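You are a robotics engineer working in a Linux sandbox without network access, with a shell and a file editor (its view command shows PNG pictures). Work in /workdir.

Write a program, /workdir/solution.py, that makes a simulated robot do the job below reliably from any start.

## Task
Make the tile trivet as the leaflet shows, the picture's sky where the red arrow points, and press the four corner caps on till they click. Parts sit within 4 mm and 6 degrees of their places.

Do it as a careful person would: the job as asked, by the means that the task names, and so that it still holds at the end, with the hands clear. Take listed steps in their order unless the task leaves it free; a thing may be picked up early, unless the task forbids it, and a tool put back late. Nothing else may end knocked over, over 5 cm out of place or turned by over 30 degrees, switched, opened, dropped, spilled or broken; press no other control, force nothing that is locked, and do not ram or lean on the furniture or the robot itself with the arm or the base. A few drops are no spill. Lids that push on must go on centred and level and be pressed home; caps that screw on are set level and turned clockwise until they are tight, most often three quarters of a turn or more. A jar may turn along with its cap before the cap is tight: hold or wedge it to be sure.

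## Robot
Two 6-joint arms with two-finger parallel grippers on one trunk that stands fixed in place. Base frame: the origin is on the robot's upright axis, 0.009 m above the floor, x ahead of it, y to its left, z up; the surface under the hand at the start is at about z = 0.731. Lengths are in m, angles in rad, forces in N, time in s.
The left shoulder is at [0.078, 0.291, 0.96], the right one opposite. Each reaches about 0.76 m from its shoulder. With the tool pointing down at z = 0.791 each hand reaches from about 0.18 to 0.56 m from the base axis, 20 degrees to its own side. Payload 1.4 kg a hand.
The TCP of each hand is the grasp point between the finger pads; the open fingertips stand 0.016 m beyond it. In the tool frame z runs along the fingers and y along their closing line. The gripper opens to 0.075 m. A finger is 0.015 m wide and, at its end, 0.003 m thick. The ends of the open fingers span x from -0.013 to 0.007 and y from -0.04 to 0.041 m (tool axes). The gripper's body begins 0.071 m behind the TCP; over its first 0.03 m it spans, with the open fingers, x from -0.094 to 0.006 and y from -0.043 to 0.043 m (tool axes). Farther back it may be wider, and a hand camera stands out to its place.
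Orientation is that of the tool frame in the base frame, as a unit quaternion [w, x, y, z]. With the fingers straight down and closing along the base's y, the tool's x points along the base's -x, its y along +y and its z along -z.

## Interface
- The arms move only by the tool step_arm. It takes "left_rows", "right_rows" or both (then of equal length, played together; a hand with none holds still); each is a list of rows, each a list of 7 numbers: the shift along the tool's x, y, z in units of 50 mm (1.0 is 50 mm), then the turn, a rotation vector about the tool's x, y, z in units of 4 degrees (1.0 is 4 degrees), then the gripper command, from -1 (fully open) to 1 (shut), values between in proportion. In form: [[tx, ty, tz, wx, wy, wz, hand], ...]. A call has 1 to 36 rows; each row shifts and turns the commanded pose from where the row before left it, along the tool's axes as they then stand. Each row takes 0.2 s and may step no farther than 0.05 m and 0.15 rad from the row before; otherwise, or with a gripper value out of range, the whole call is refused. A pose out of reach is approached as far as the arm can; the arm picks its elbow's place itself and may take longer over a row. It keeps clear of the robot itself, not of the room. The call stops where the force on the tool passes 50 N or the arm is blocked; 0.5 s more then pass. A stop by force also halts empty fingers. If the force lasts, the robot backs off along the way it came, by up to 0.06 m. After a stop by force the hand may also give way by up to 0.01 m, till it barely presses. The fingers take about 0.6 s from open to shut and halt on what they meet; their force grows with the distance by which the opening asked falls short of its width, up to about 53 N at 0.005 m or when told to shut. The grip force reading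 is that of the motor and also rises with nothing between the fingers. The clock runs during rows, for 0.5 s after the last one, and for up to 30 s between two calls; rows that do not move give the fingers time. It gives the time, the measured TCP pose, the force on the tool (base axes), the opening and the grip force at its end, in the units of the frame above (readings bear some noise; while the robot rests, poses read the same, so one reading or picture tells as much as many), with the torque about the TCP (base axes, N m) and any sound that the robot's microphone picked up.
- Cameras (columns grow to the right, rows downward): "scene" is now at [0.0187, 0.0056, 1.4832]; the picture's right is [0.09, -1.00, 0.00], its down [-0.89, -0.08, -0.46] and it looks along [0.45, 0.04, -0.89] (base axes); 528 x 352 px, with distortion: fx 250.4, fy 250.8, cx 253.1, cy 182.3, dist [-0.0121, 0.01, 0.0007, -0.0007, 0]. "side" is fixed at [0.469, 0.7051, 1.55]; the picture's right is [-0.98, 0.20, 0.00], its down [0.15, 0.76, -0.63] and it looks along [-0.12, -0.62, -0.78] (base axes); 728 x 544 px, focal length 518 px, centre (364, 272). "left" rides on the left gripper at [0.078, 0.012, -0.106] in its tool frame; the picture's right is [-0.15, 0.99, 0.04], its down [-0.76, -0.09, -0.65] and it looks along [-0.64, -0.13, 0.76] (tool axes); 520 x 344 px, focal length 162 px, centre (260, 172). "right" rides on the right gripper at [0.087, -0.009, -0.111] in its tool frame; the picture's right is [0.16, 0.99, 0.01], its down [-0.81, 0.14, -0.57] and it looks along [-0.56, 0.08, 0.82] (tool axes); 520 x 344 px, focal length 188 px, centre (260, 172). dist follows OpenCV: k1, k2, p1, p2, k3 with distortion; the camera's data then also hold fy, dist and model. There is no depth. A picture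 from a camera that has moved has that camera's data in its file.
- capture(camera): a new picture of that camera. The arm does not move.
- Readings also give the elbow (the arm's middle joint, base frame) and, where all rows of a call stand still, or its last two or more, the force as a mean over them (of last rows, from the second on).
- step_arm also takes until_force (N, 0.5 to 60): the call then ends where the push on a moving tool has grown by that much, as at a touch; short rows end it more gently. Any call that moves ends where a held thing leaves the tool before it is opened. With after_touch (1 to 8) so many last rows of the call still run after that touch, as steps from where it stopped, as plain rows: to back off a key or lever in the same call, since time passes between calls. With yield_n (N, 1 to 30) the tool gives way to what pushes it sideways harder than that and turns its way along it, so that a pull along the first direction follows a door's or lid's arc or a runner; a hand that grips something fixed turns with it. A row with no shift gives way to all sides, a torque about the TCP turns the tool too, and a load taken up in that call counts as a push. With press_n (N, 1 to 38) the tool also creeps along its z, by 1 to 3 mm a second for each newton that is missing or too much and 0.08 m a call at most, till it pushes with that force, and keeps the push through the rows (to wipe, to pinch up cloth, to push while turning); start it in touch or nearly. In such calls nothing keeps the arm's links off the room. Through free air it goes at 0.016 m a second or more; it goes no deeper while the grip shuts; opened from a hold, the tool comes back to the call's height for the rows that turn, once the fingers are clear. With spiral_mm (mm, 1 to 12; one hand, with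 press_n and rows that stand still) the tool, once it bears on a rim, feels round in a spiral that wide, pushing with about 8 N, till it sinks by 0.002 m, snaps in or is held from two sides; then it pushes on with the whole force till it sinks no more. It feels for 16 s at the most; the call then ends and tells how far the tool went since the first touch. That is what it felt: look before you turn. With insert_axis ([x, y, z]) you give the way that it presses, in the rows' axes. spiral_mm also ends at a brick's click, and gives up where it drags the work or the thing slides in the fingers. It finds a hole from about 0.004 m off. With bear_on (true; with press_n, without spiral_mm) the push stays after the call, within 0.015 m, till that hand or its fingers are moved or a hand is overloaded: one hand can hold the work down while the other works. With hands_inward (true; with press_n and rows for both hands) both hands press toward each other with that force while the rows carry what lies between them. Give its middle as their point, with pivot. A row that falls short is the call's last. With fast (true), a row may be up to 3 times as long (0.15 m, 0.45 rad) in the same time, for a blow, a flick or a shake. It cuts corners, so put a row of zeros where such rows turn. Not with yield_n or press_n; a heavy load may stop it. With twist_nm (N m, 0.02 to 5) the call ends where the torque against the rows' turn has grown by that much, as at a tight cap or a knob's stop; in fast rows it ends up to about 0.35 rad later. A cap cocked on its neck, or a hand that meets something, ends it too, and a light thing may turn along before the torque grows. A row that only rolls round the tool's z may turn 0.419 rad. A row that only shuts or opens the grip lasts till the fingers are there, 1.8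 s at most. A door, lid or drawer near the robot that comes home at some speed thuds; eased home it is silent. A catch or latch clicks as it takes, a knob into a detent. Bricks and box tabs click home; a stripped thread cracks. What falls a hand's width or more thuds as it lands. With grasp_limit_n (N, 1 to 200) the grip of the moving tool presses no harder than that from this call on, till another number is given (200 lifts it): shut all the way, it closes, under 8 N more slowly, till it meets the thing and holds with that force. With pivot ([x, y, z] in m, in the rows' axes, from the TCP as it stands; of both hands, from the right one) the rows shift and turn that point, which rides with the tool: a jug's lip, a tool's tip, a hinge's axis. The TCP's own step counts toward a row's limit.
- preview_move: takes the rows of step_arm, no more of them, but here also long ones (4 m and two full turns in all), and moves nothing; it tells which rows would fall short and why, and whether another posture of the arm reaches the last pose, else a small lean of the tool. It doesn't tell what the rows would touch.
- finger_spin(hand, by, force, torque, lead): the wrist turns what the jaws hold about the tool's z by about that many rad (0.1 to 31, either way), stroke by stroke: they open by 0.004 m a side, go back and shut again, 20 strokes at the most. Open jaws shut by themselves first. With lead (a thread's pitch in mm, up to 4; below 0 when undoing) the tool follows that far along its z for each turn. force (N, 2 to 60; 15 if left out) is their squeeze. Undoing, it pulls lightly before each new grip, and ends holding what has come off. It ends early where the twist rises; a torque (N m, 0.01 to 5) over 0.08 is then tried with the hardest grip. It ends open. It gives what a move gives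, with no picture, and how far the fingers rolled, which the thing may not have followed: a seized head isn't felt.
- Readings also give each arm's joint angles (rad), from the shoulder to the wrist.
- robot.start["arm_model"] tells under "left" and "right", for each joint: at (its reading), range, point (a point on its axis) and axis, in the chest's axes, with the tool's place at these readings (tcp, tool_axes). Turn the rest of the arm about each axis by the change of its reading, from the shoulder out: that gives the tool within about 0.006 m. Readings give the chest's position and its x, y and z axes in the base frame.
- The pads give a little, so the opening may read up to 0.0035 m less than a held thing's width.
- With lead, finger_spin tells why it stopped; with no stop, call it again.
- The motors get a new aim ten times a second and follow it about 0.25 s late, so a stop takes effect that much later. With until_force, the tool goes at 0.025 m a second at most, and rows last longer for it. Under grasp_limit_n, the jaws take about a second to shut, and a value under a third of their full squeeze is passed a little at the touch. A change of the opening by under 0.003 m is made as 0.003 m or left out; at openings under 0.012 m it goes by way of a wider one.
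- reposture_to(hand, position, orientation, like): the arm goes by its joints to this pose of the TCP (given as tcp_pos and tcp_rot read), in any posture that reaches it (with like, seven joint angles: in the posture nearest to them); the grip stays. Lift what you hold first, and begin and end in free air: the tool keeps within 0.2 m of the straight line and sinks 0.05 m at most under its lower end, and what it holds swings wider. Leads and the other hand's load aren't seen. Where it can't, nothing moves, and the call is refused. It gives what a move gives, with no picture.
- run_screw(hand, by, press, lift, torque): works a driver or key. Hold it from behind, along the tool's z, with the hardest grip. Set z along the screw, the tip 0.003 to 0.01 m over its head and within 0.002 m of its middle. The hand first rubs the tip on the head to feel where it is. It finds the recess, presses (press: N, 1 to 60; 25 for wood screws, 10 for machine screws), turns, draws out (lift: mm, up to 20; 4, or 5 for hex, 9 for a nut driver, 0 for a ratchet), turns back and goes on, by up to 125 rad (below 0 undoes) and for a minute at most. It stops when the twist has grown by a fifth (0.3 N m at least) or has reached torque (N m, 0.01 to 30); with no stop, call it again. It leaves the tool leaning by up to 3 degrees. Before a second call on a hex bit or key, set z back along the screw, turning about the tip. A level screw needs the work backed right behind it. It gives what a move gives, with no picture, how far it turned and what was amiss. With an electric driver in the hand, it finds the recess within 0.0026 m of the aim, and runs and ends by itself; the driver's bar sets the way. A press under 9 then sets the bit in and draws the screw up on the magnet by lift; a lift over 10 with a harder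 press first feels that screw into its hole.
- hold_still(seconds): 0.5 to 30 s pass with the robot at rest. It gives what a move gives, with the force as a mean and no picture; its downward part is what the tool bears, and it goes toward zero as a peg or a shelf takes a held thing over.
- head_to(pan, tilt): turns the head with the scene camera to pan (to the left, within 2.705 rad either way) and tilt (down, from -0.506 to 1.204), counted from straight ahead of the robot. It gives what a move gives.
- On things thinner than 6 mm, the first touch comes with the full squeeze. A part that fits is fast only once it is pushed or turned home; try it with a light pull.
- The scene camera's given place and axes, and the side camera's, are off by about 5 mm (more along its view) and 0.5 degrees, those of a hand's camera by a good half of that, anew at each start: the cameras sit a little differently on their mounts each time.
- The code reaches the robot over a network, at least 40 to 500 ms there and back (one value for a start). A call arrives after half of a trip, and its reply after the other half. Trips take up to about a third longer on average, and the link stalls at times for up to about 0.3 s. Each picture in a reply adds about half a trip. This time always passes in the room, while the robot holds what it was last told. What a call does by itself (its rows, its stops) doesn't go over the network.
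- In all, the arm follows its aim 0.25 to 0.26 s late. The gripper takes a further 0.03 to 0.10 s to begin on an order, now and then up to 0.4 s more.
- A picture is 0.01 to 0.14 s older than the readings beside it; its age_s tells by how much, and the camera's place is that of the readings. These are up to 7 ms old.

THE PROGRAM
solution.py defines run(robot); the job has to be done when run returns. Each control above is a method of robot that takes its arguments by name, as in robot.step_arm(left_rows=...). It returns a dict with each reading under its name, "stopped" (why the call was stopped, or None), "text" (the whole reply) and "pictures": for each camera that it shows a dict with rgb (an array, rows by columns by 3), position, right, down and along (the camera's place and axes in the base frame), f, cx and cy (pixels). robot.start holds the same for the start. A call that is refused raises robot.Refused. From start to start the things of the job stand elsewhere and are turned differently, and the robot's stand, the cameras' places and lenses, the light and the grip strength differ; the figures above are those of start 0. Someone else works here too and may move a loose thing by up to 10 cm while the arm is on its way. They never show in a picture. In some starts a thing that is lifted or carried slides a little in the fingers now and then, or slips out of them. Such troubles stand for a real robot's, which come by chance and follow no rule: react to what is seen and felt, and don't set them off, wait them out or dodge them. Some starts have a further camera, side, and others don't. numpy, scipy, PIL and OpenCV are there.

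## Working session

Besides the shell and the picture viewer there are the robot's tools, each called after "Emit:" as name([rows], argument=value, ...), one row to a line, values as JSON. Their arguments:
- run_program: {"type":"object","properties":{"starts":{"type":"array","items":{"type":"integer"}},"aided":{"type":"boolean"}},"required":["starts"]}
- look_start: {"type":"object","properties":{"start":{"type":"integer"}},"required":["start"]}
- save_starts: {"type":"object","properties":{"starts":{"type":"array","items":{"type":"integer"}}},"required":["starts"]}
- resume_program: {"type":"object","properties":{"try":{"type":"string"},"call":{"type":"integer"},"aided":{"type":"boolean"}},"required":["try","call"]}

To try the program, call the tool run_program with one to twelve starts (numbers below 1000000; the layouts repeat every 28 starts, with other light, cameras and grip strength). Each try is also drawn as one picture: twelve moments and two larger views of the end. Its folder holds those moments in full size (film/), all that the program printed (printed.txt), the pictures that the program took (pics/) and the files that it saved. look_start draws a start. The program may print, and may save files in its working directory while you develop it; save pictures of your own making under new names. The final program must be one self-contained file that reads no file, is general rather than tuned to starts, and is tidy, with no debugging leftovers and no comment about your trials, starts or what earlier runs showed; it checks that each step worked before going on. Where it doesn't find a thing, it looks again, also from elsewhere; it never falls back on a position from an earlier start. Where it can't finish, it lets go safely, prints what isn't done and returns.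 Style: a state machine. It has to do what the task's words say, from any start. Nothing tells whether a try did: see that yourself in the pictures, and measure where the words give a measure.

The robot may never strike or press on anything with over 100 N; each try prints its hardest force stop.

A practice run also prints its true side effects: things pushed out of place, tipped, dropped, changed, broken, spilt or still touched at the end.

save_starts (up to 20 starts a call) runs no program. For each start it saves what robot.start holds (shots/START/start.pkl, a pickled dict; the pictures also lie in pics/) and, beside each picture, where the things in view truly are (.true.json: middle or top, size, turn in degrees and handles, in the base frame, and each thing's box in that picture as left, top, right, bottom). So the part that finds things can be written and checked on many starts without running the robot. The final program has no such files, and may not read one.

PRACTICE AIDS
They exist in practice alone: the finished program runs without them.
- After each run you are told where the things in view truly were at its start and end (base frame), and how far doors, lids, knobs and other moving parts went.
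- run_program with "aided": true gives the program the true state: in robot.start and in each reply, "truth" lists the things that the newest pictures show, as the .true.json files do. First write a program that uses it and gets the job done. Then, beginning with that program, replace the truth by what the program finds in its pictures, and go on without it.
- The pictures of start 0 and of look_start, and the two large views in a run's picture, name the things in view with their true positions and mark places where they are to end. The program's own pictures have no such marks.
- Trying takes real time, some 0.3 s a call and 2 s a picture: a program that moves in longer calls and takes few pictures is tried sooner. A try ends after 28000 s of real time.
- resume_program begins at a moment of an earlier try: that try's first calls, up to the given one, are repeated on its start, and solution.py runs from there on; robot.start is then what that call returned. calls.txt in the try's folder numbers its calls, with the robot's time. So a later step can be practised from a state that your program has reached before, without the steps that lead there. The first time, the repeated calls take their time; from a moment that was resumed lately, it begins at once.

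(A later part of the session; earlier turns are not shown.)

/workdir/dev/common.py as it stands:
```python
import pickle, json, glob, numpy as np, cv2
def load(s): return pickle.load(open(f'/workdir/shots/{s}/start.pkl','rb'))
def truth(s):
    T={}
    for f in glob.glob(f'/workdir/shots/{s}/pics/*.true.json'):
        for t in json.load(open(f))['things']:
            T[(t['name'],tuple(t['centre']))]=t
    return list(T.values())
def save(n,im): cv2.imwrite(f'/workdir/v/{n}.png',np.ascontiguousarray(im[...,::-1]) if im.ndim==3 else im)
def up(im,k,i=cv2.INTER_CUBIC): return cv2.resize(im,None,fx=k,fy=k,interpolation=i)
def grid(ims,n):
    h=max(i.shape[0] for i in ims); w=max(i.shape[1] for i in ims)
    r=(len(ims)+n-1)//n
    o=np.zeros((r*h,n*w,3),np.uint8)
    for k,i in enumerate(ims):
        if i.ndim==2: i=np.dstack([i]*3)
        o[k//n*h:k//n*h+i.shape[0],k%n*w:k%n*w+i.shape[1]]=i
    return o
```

View /workdir/v/a.png

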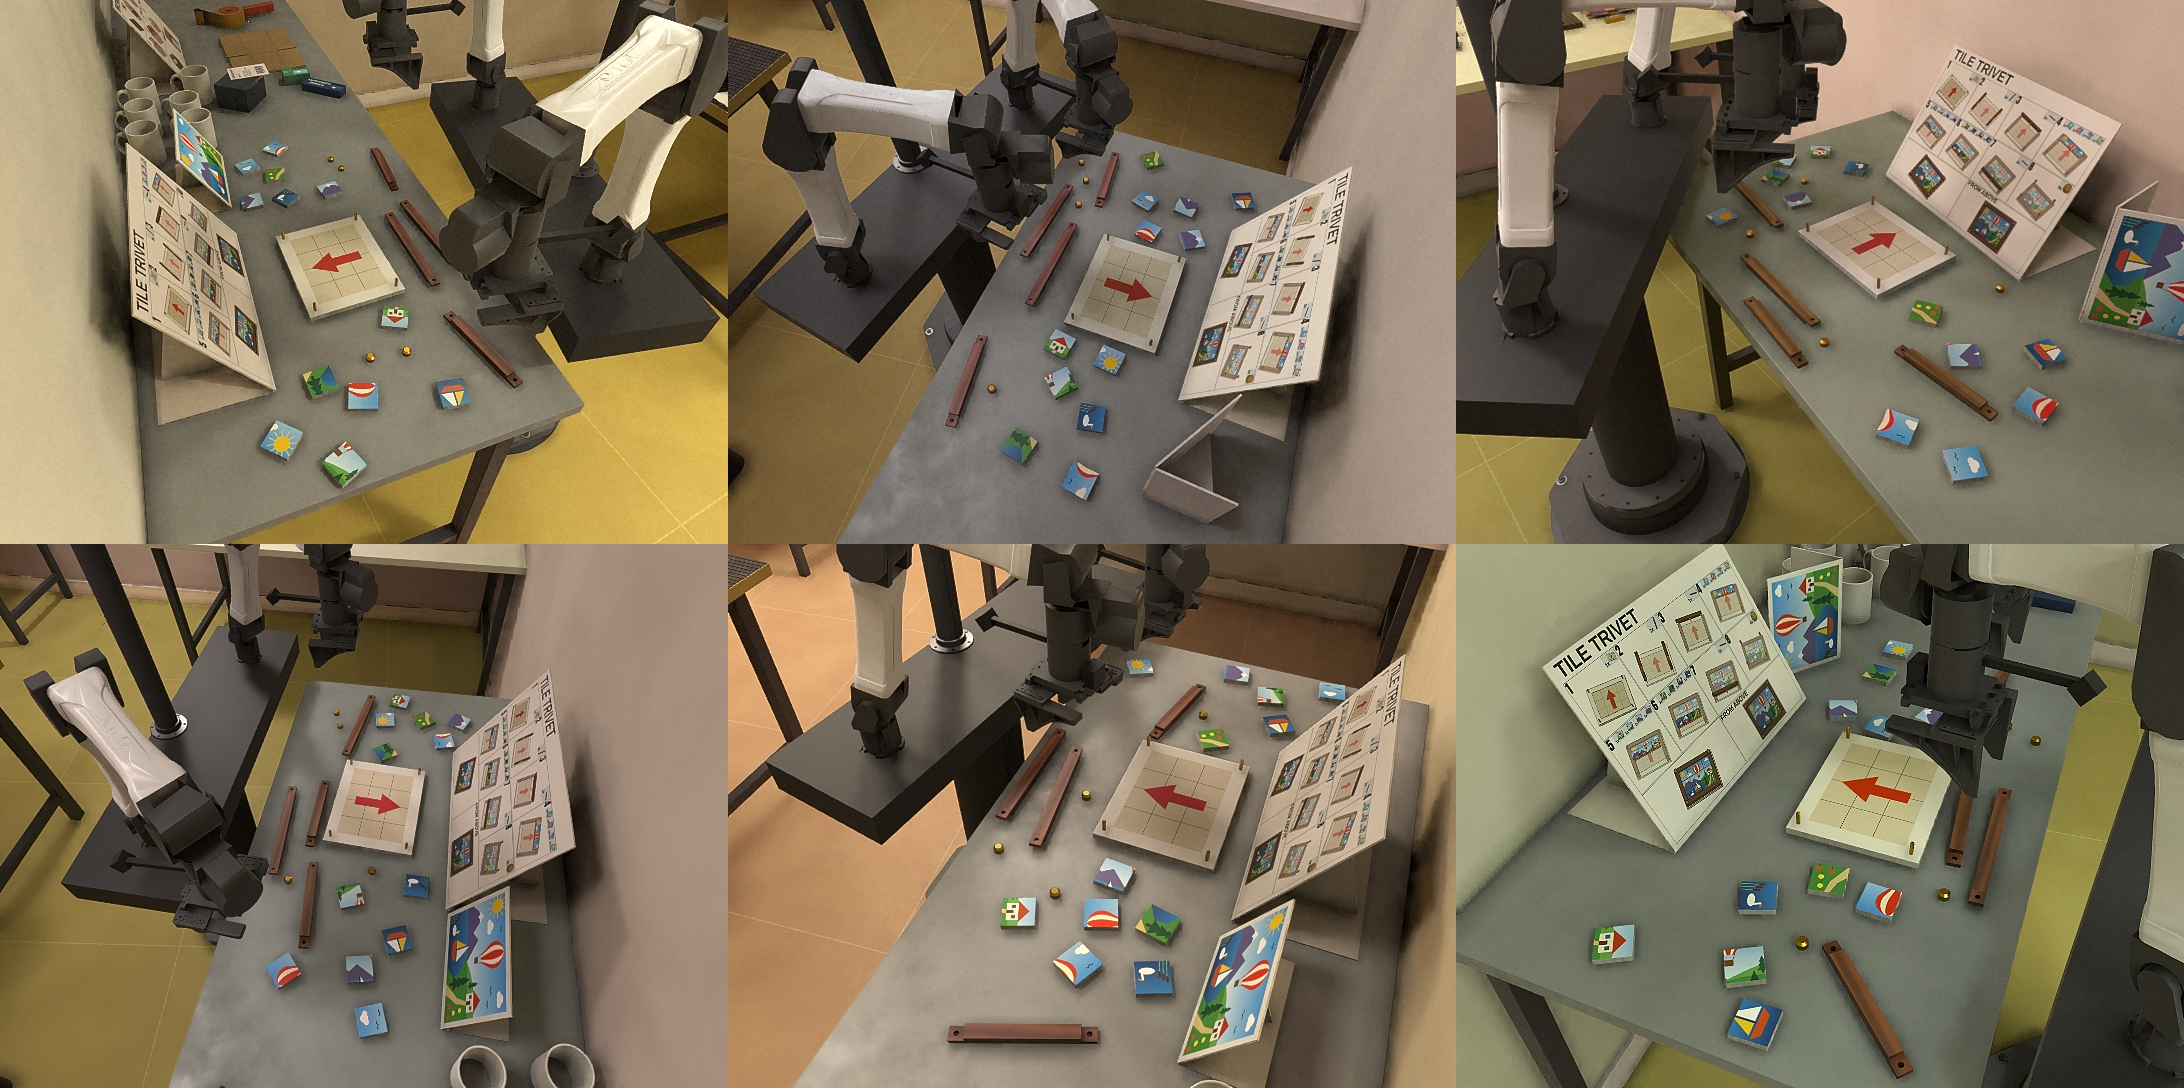

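View /workdir/v/b.png

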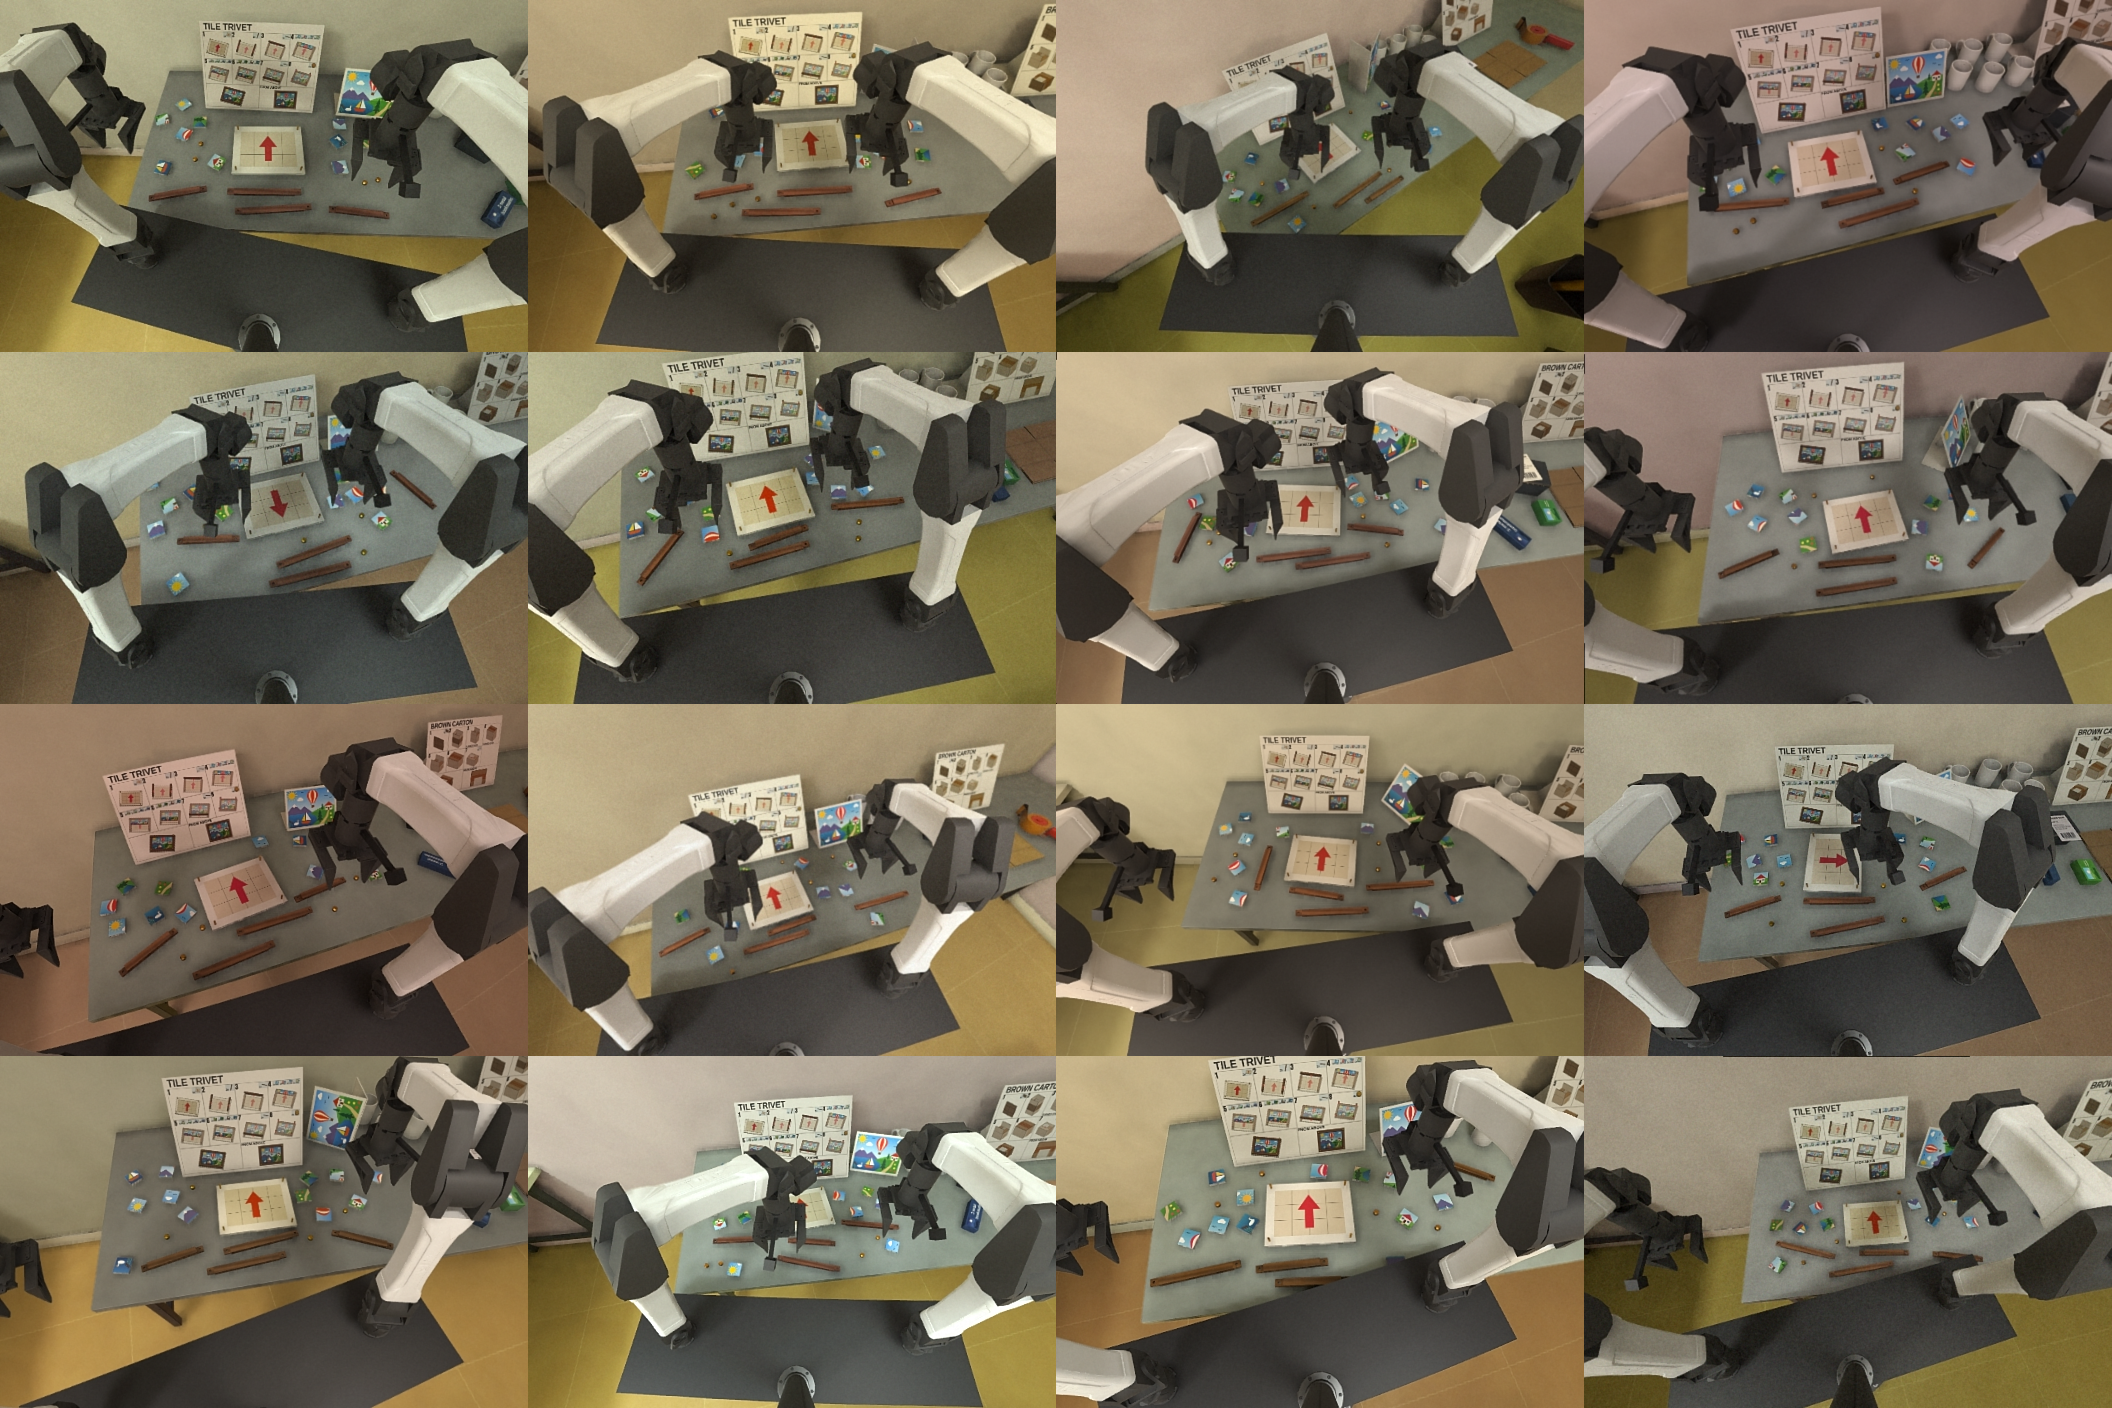

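```bash
cd /workdir/dev; python3 -c "
from common import *
save('a',grid([load(s)['pictures'][c]['rgb'] for s in range(0,6) for c in ('left','right')],4))
save('b',up(load(6)['pictures']['side']['rgb'],2.5))
save('c',up(load(5)['pictures']['side']['rgb'],2.5))
"
```

```text
(no output)
```

View /workdir/v/a.png

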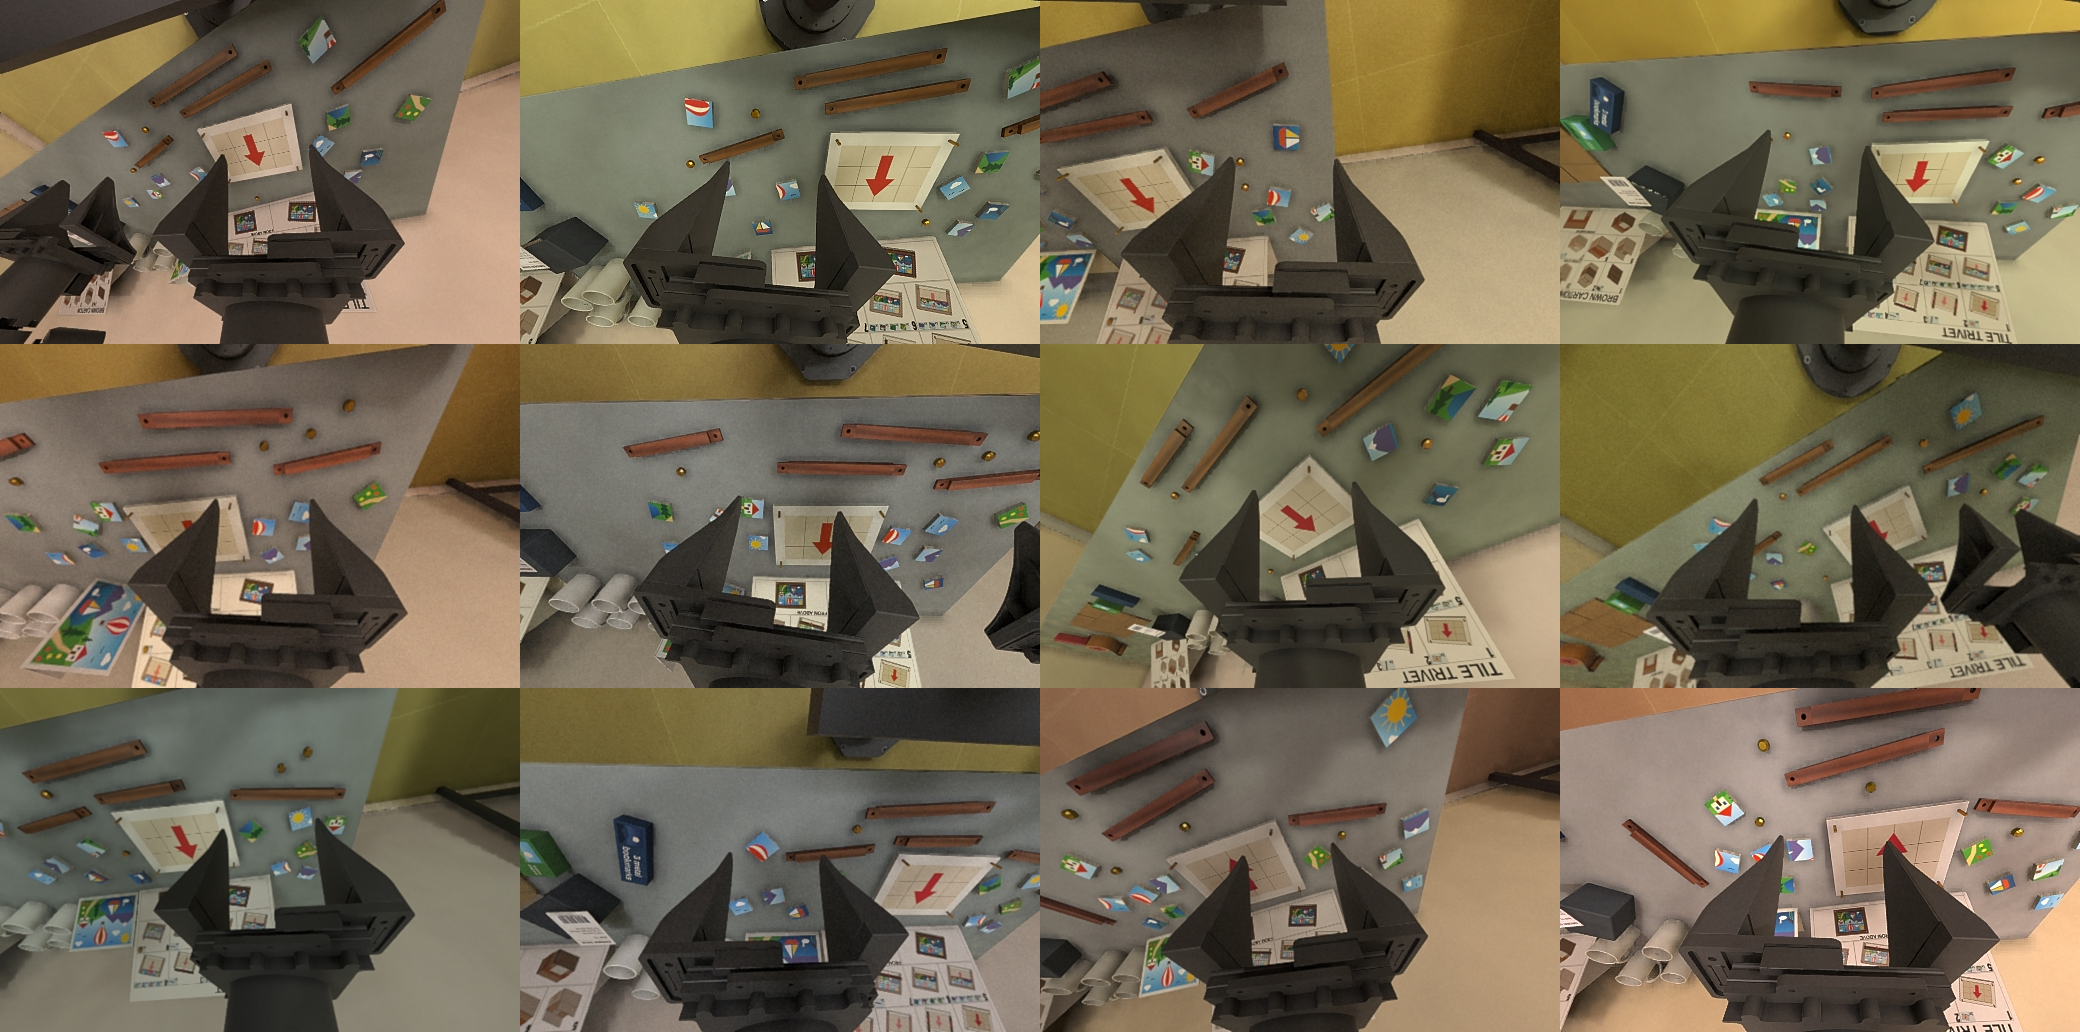

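View /workdir/v/b.png

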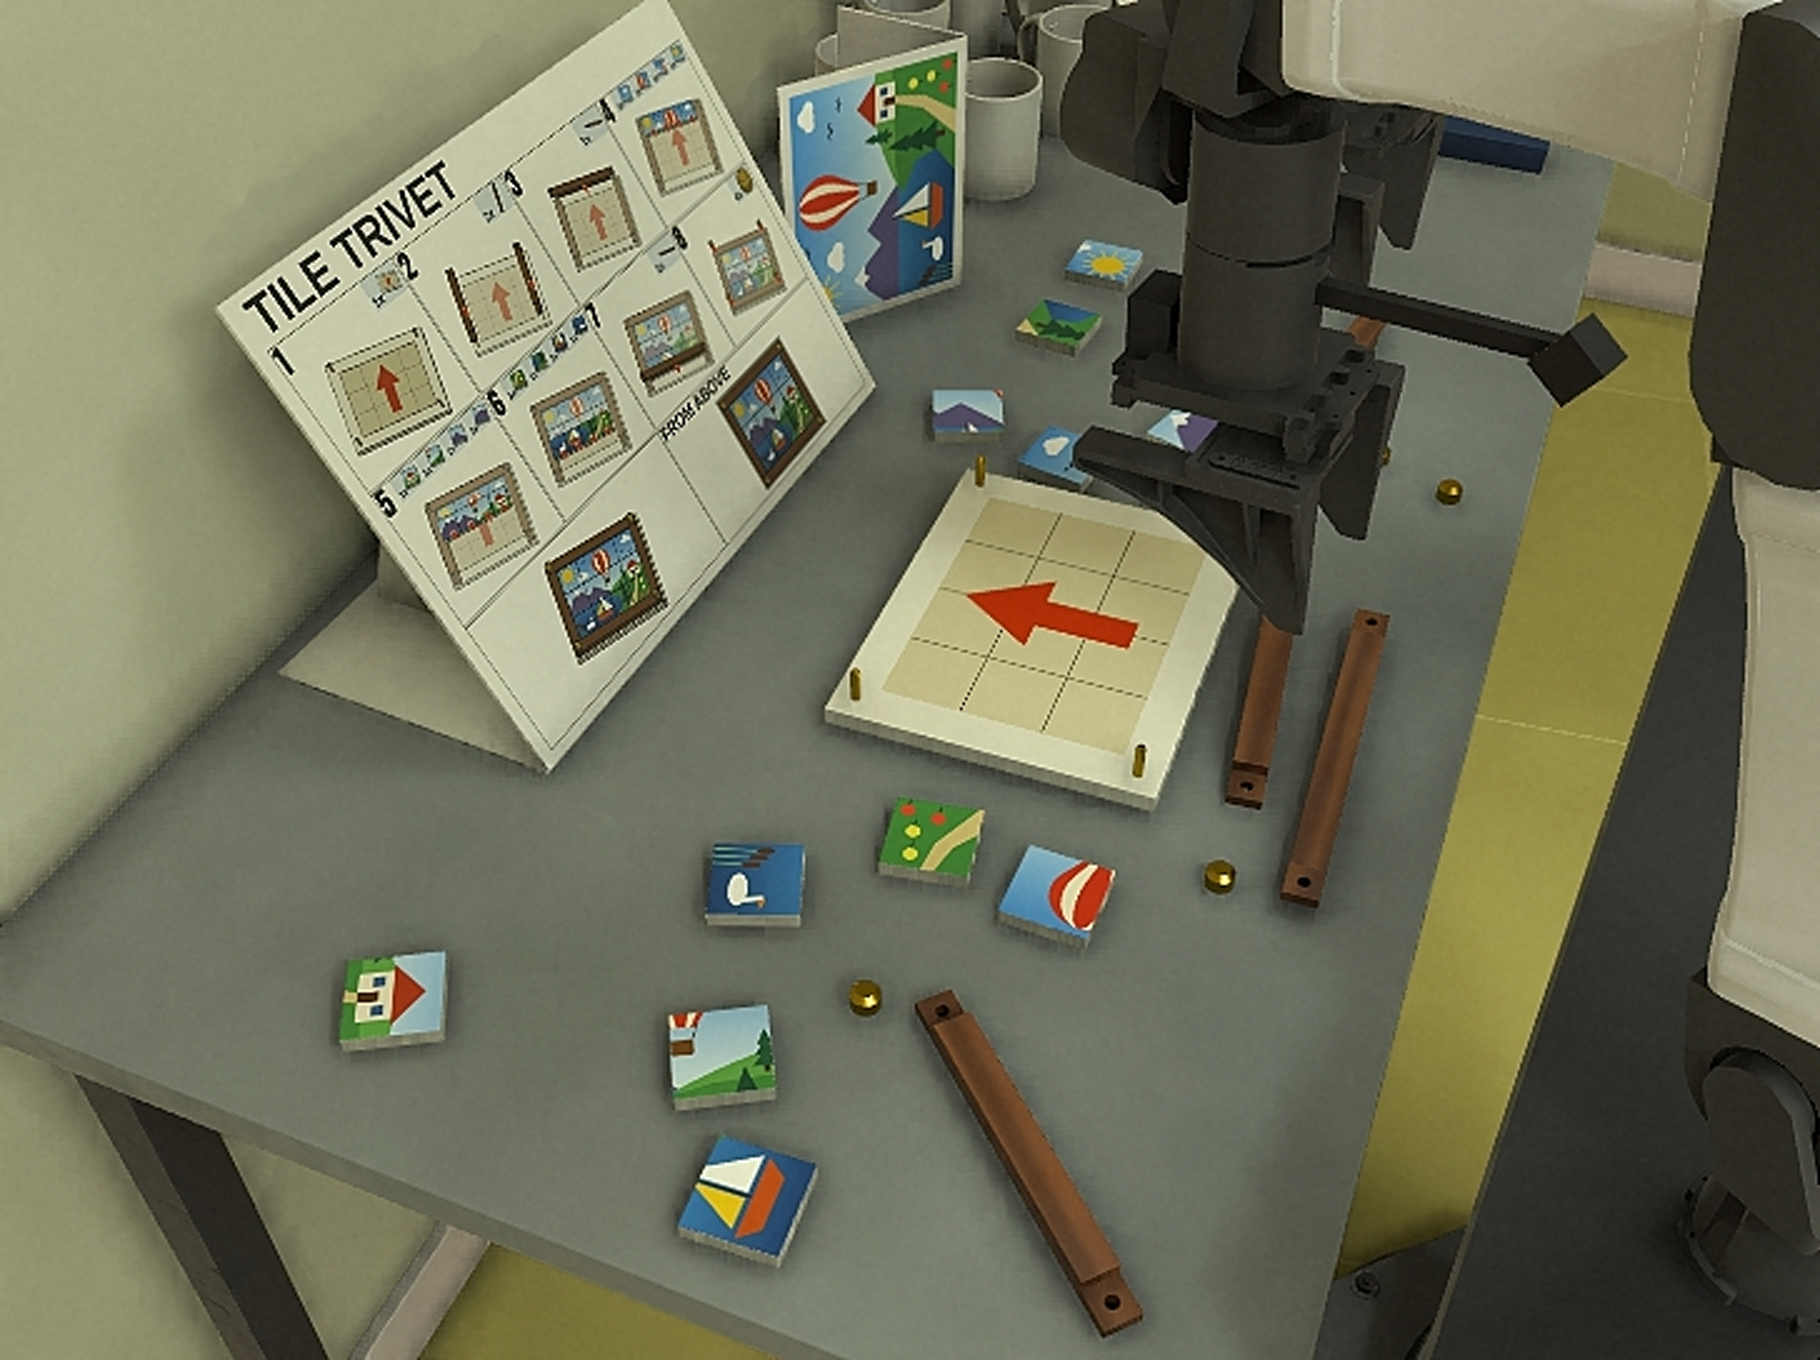

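View /workdir/v/c.png

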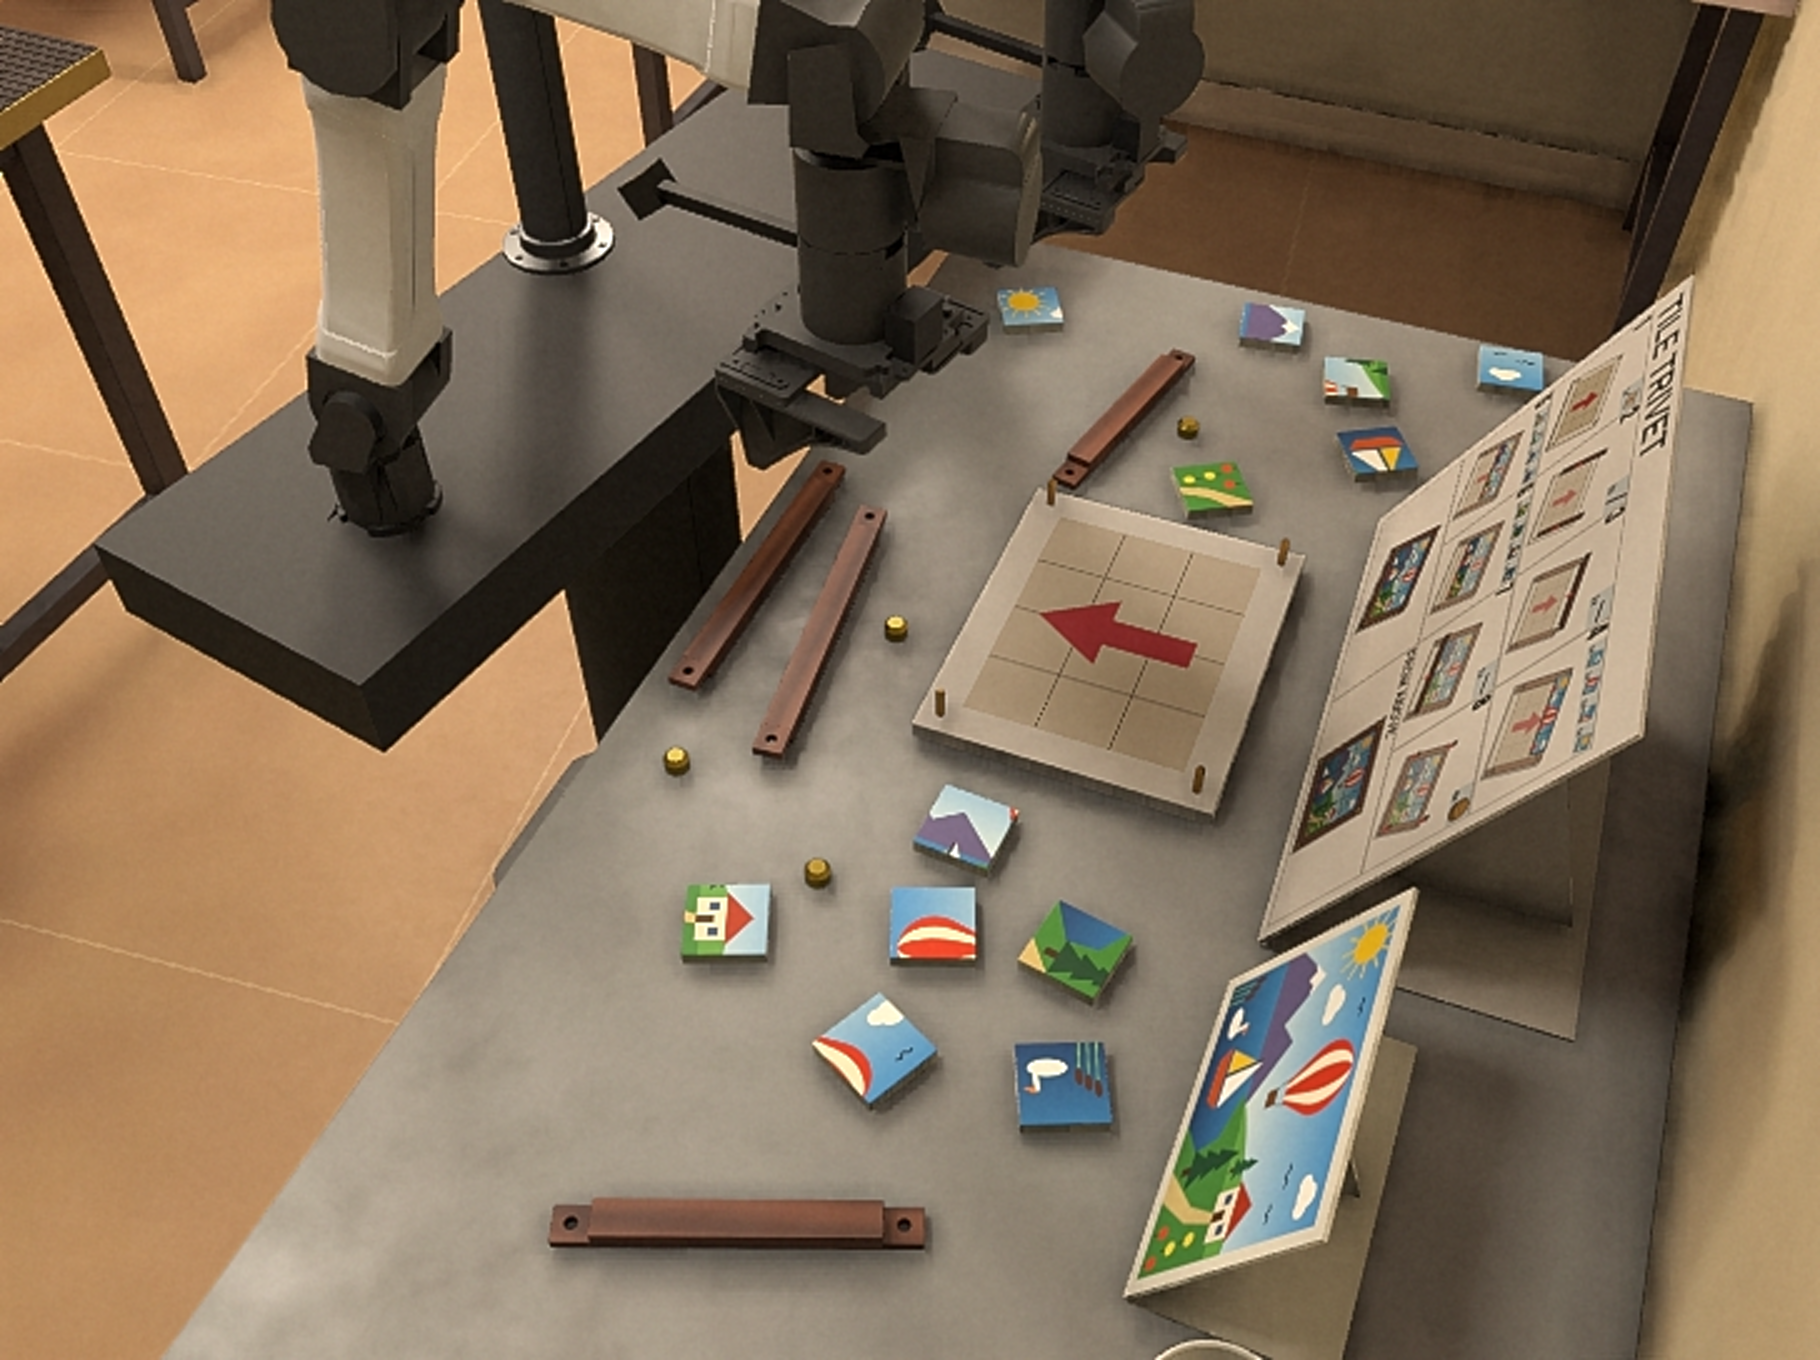

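```bash
cd /workdir; cat > solution.py <<'E'
import os, time, pickle, numpy as np
def run(robot):
    print(os.getcwd(), os.listdir('.'))
    print([a for a in dir(robot) if not a.startswith('_')])
    def show(tag,r,t0):
        print(tag, round(time.time()-t0,2), r['time_s'], r['left_tcp_pos'], r['left_tcp_rot'], r['left_joint angles'], r['left_contact_force'], r['left_width'], r['stopped'], list(r.get('pictures',{})))
    show('start',robot.start,time.time())
    def st(tag,rows,**k):
        t0=time.time(); r=robot.step_arm(left_rows=rows,**k); show(tag,r,t0); return r
    r=st('zero',[[0,0,0,0,0,0,-1]])
    print(r['text']); print(r.keys())
    for i in range(3): st('zero',[[0,0,0,0,0,0,-1]])
    st('down50',[[0,0,.5,0,0,0,-1]]*2)
    for i in range(2): st('zero',[[0,0,0,0,0,0,-1]])
    st('fwd100',[[-.5,0,0,0,0,0,-1]]*4)
    for i in range(2): st('zero',[[0,0,0,0,0,0,-1]])
    for i in range(8): st('y+1',[[0,.02,0,0,0,0,-1]])
    for i in range(12): st('y-1',[[0,-.02,0,0,0,0,-1]])
    for i in range(12): st('x-1',[[.02,0,0,0,0,0,-1]])
    for i in range(12): st('x+1',[[-.02,0,0,0,0,0,-1]])
    for i in range(12): st('z+1',[[0,0,-.02,0,0,0,-1]])
    for i in range(12): st('z-1',[[0,0,.02,0,0,0,-1]])
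    t0=time.time(); r=robot.capture(camera='left'); print(time.time()-t0, r.keys(), r['text'], {k:v for k,v in r['pictures']['left'].items() if k!='rgb'})
    print(r.get('truth'))
    t0=time.time(); r=robot.preview_move(left_rows=[[-6,0,0,0,0,0,-1]]); print(time.time()-t0, r)
    t0=time.time(); r=robot.hold_still(seconds=1); print(time.time()-t0, r['text'])
    t0=time.time(); r=robot.head_to(pan=0,tilt=1.0); print(time.time()-t0, r['text'], list(r['pictures']))
    pickle.dump(r,open('x.pkl','wb'))
E
```

```text
(no output)
```

Emit:
run_program(starts=[0], aided=true)

```text
start 0: the program ran to its end; ended at 75 s after 82 calls; force stops 0; side effects: none; picture: runs/003_start0/film.png
truly, at the start (base frame, m): trivet board middle [0.423, 0.098, 0.748], turned -85.0 degrees; short rail middle [0.273, 0.358, 0.737], turned -58.0 degrees; long rail middle [0.242, 0.01, 0.737], turned -75.0 degrees; short rail middle [0.389, -0.183, 0.737], turned -66.0 degrees; long rail middle [0.276, 0.066, 0.737], turned -75.0 degrees; sun tile middle [0.574, -0.411, 0.736], turned 89.0 degrees; cloud tile middle [0.481, -0.082, 0.736], turned -70.0 degrees; balloon tile middle [0.331, -0.251, 0.736], turned -4.0 degrees; birds tile middle [0.44, 0.265, 0.736], turned 141.0 degrees; peak tile middle [0.487, -0.222, 0.736], turned -78.0 degrees; ridge tile middle [0.558, 0.35, 0.736], turned 174.0 degrees; basket tile middle [0.233, 0.252, 0.736], turned -57.0 degrees; house tile middle [0.542, -0.28, 0.736], turned 170.0 degrees; swan tile middle [0.495, 0.388, 0.736], turned -90.0 degrees; boat tile middle [0.605, -0.133, 0.736], turned 106.0 degrees; fir tile middle [0.375, 0.299, 0.736], turned 11.0 degrees
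truly, at the end (base frame, m): trivet board middle [0.423, 0.098, 0.748], turned -85.0 degrees; short rail middle [0.273, 0.358, 0.737], turned -58.0 degrees; long rail middle [0.242, 0.01, 0.737], turned -75.0 degrees; short rail middle [0.389, -0.183, 0.737], turned -66.0 degrees; long rail middle [0.276, 0.066, 0.737], turned -75.0 degrees; sun tile middle [0.574, -0.411, 0.736], turned 89.0 degrees; cloud tile middle [0.481, -0.082, 0.736], turned -70.0 degrees; balloon tile middle [0.331, -0.251, 0.736], turned -4.0 degrees; birds tile middle [0.44, 0.265, 0.736], turned 141.0 degrees; peak tile middle [0.487, -0.222, 0.736], turned -78.0 degrees; ridge tile middle [0.558, 0.35, 0.736], turned 174.0 degrees; basket tile middle [0.233, 0.252, 0.736], turned -57.0 degrees; house tile middle [0.542, -0.28, 0.736], turned 170.0 degrees; swan tile middle [0.495, 0.388, 0.736], turned -90.0 degrees; boat tile middle [0.605, -0.133, 0.736], turned 106.0 degrees; fir tile middle [0.375, 0.299, 0.736], turned 11.0 degrees
731, 0.74]}, {'name': 'ridge tile', 'centre': [0.558, 0.35, 0.736], 'size': [0.044, 0.044, 0.009], 'yaw': 174.0, 'tilt': 0, 'foot_top_z': [0.731, 0.74]}, {'name': 'basket tile', 'centre': [0.233, 0.252, 0.736], 'size': [0.044, 0.044, 0.009], 'yaw': -57.0, 'tilt': 0, 'foot_top_z': [0.731, 0.74]}, {'name': 'house tile', 'centre': [0.542, -0.28, 0.736], 'size': [0.044, 0.044, 0.009], 'yaw': 170.0, 'tilt': 0, 'foot_top_z': [0.731, 0.74]}, {'name': 'swan tile', 'centre': [0.495, 0.388, 0.736], 'size': [0.044, 0.044, 0.009], 'yaw': -90.0, 'tilt': 0, 'foot_top_z': [0.731, 0.74]}, {'name': 'boat tile', 'centre': [0.605, -0.133, 0.736], 'size': [0.044, 0.044, 0.009], 'yaw': 106.0, 'tilt': 0, 'foot_top_z': [0.731, 0.74]}, {'name': 'fir tile', 'centre': [0.375, 0.299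, 0.736], 'size': [0.044, 0.044, 0.009], 'yaw': 11.0, 'tilt': 0, 'foot_top_z': [0.731, 0.74]}], 'pictures': {}}
0.6687772274017334 time_s: 73.8
left_tcp_pos: [0.389, 0.1621, 0.9373]
left_tcp_rot: [-0.001, 0.0, 1.0, -0.001]
left_contact_force: [-0.1, 0.2, 0.0]
left_mean force: [0.19, -0.1, 0.24]
left_wrist_torque: [-0.01, -0.01, 0.01]
left_width: 0.075
left_grip_force: 0.2
left_joint angles: [0.353, 0.497, 0.0, 1.372, 1.274, 1.569, 0.353]
left_elbow: [0.1971, 0.249, 1.192]
right_tcp_pos: [0.3159, -0.1058, 0.9476]
right_tcp_rot: [-0.001, -0.002, 1.0, 0.005]
right_contact_force: [-0.8, -0.4, -0.2]
right_mean force: [-0.11, -0.06, 0.03]
right_wrist_torque: [0.05, 0.02, -0.05]
right_width: 0.075
right_grip_force: 0.1
right_joint angles: [0.571, 0.328, 0.0, 1.571, 1.239, 1.562, 0.567]
right_elbow: [0.1479, -0.243, 1.21]
chest position: [-0.0001, 0.0001, 0.9601]
chest axes: [[1.0, 0.0, 0.0], [0.0, 1.0, 0.0], [0.0, 0.0, 1.0]]
head pan, tilt: [0.087, 1.096]
0.5173830986022949 time_s: 75.1
left_tcp_pos: [0.389, 0.1621, 0.9373]
left_tcp_rot: [-0.001, 0.0, 1.0, -0.001]
left_contact_force: [0.2, -0.1, 0.6]
left_wrist_torque: [-0.02, 0.06, 0.0]
left_width: 0.075
left_grip_force: 0.1
left_joint angles: [0.353, 0.497, 0.0, 1.372, 1.274, 1.569, 0.353]
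left_elbow: [0.1971, 0.249, 1.192]
right_tcp_pos: [0.3159, -0.1058, 0.9476]
right_tcp_rot: [-0.001, -0.002, 1.0, 0.005]
right_contact_force: [0.1, 0.0, -0.1]
right_wrist_torque: [0.0, 0.06, 0.0]
right_width: 0.075
right_grip_force: 0.0
right_joint angles: [0.571, 0.328, 0.0, 1.571, 1.239, 1.562, 0.567]
right_elbow: [0.1479, -0.243, 1.21]
chest position: [-0.0001, 0.0001, 0.9601]
chest axes: [[1.0, 0.0, 0.0], [0.0, 1.0, 0.0], [0.0, 0.0, 1.0]]
head pan, tilt: [-0.002, 1.0] []
```

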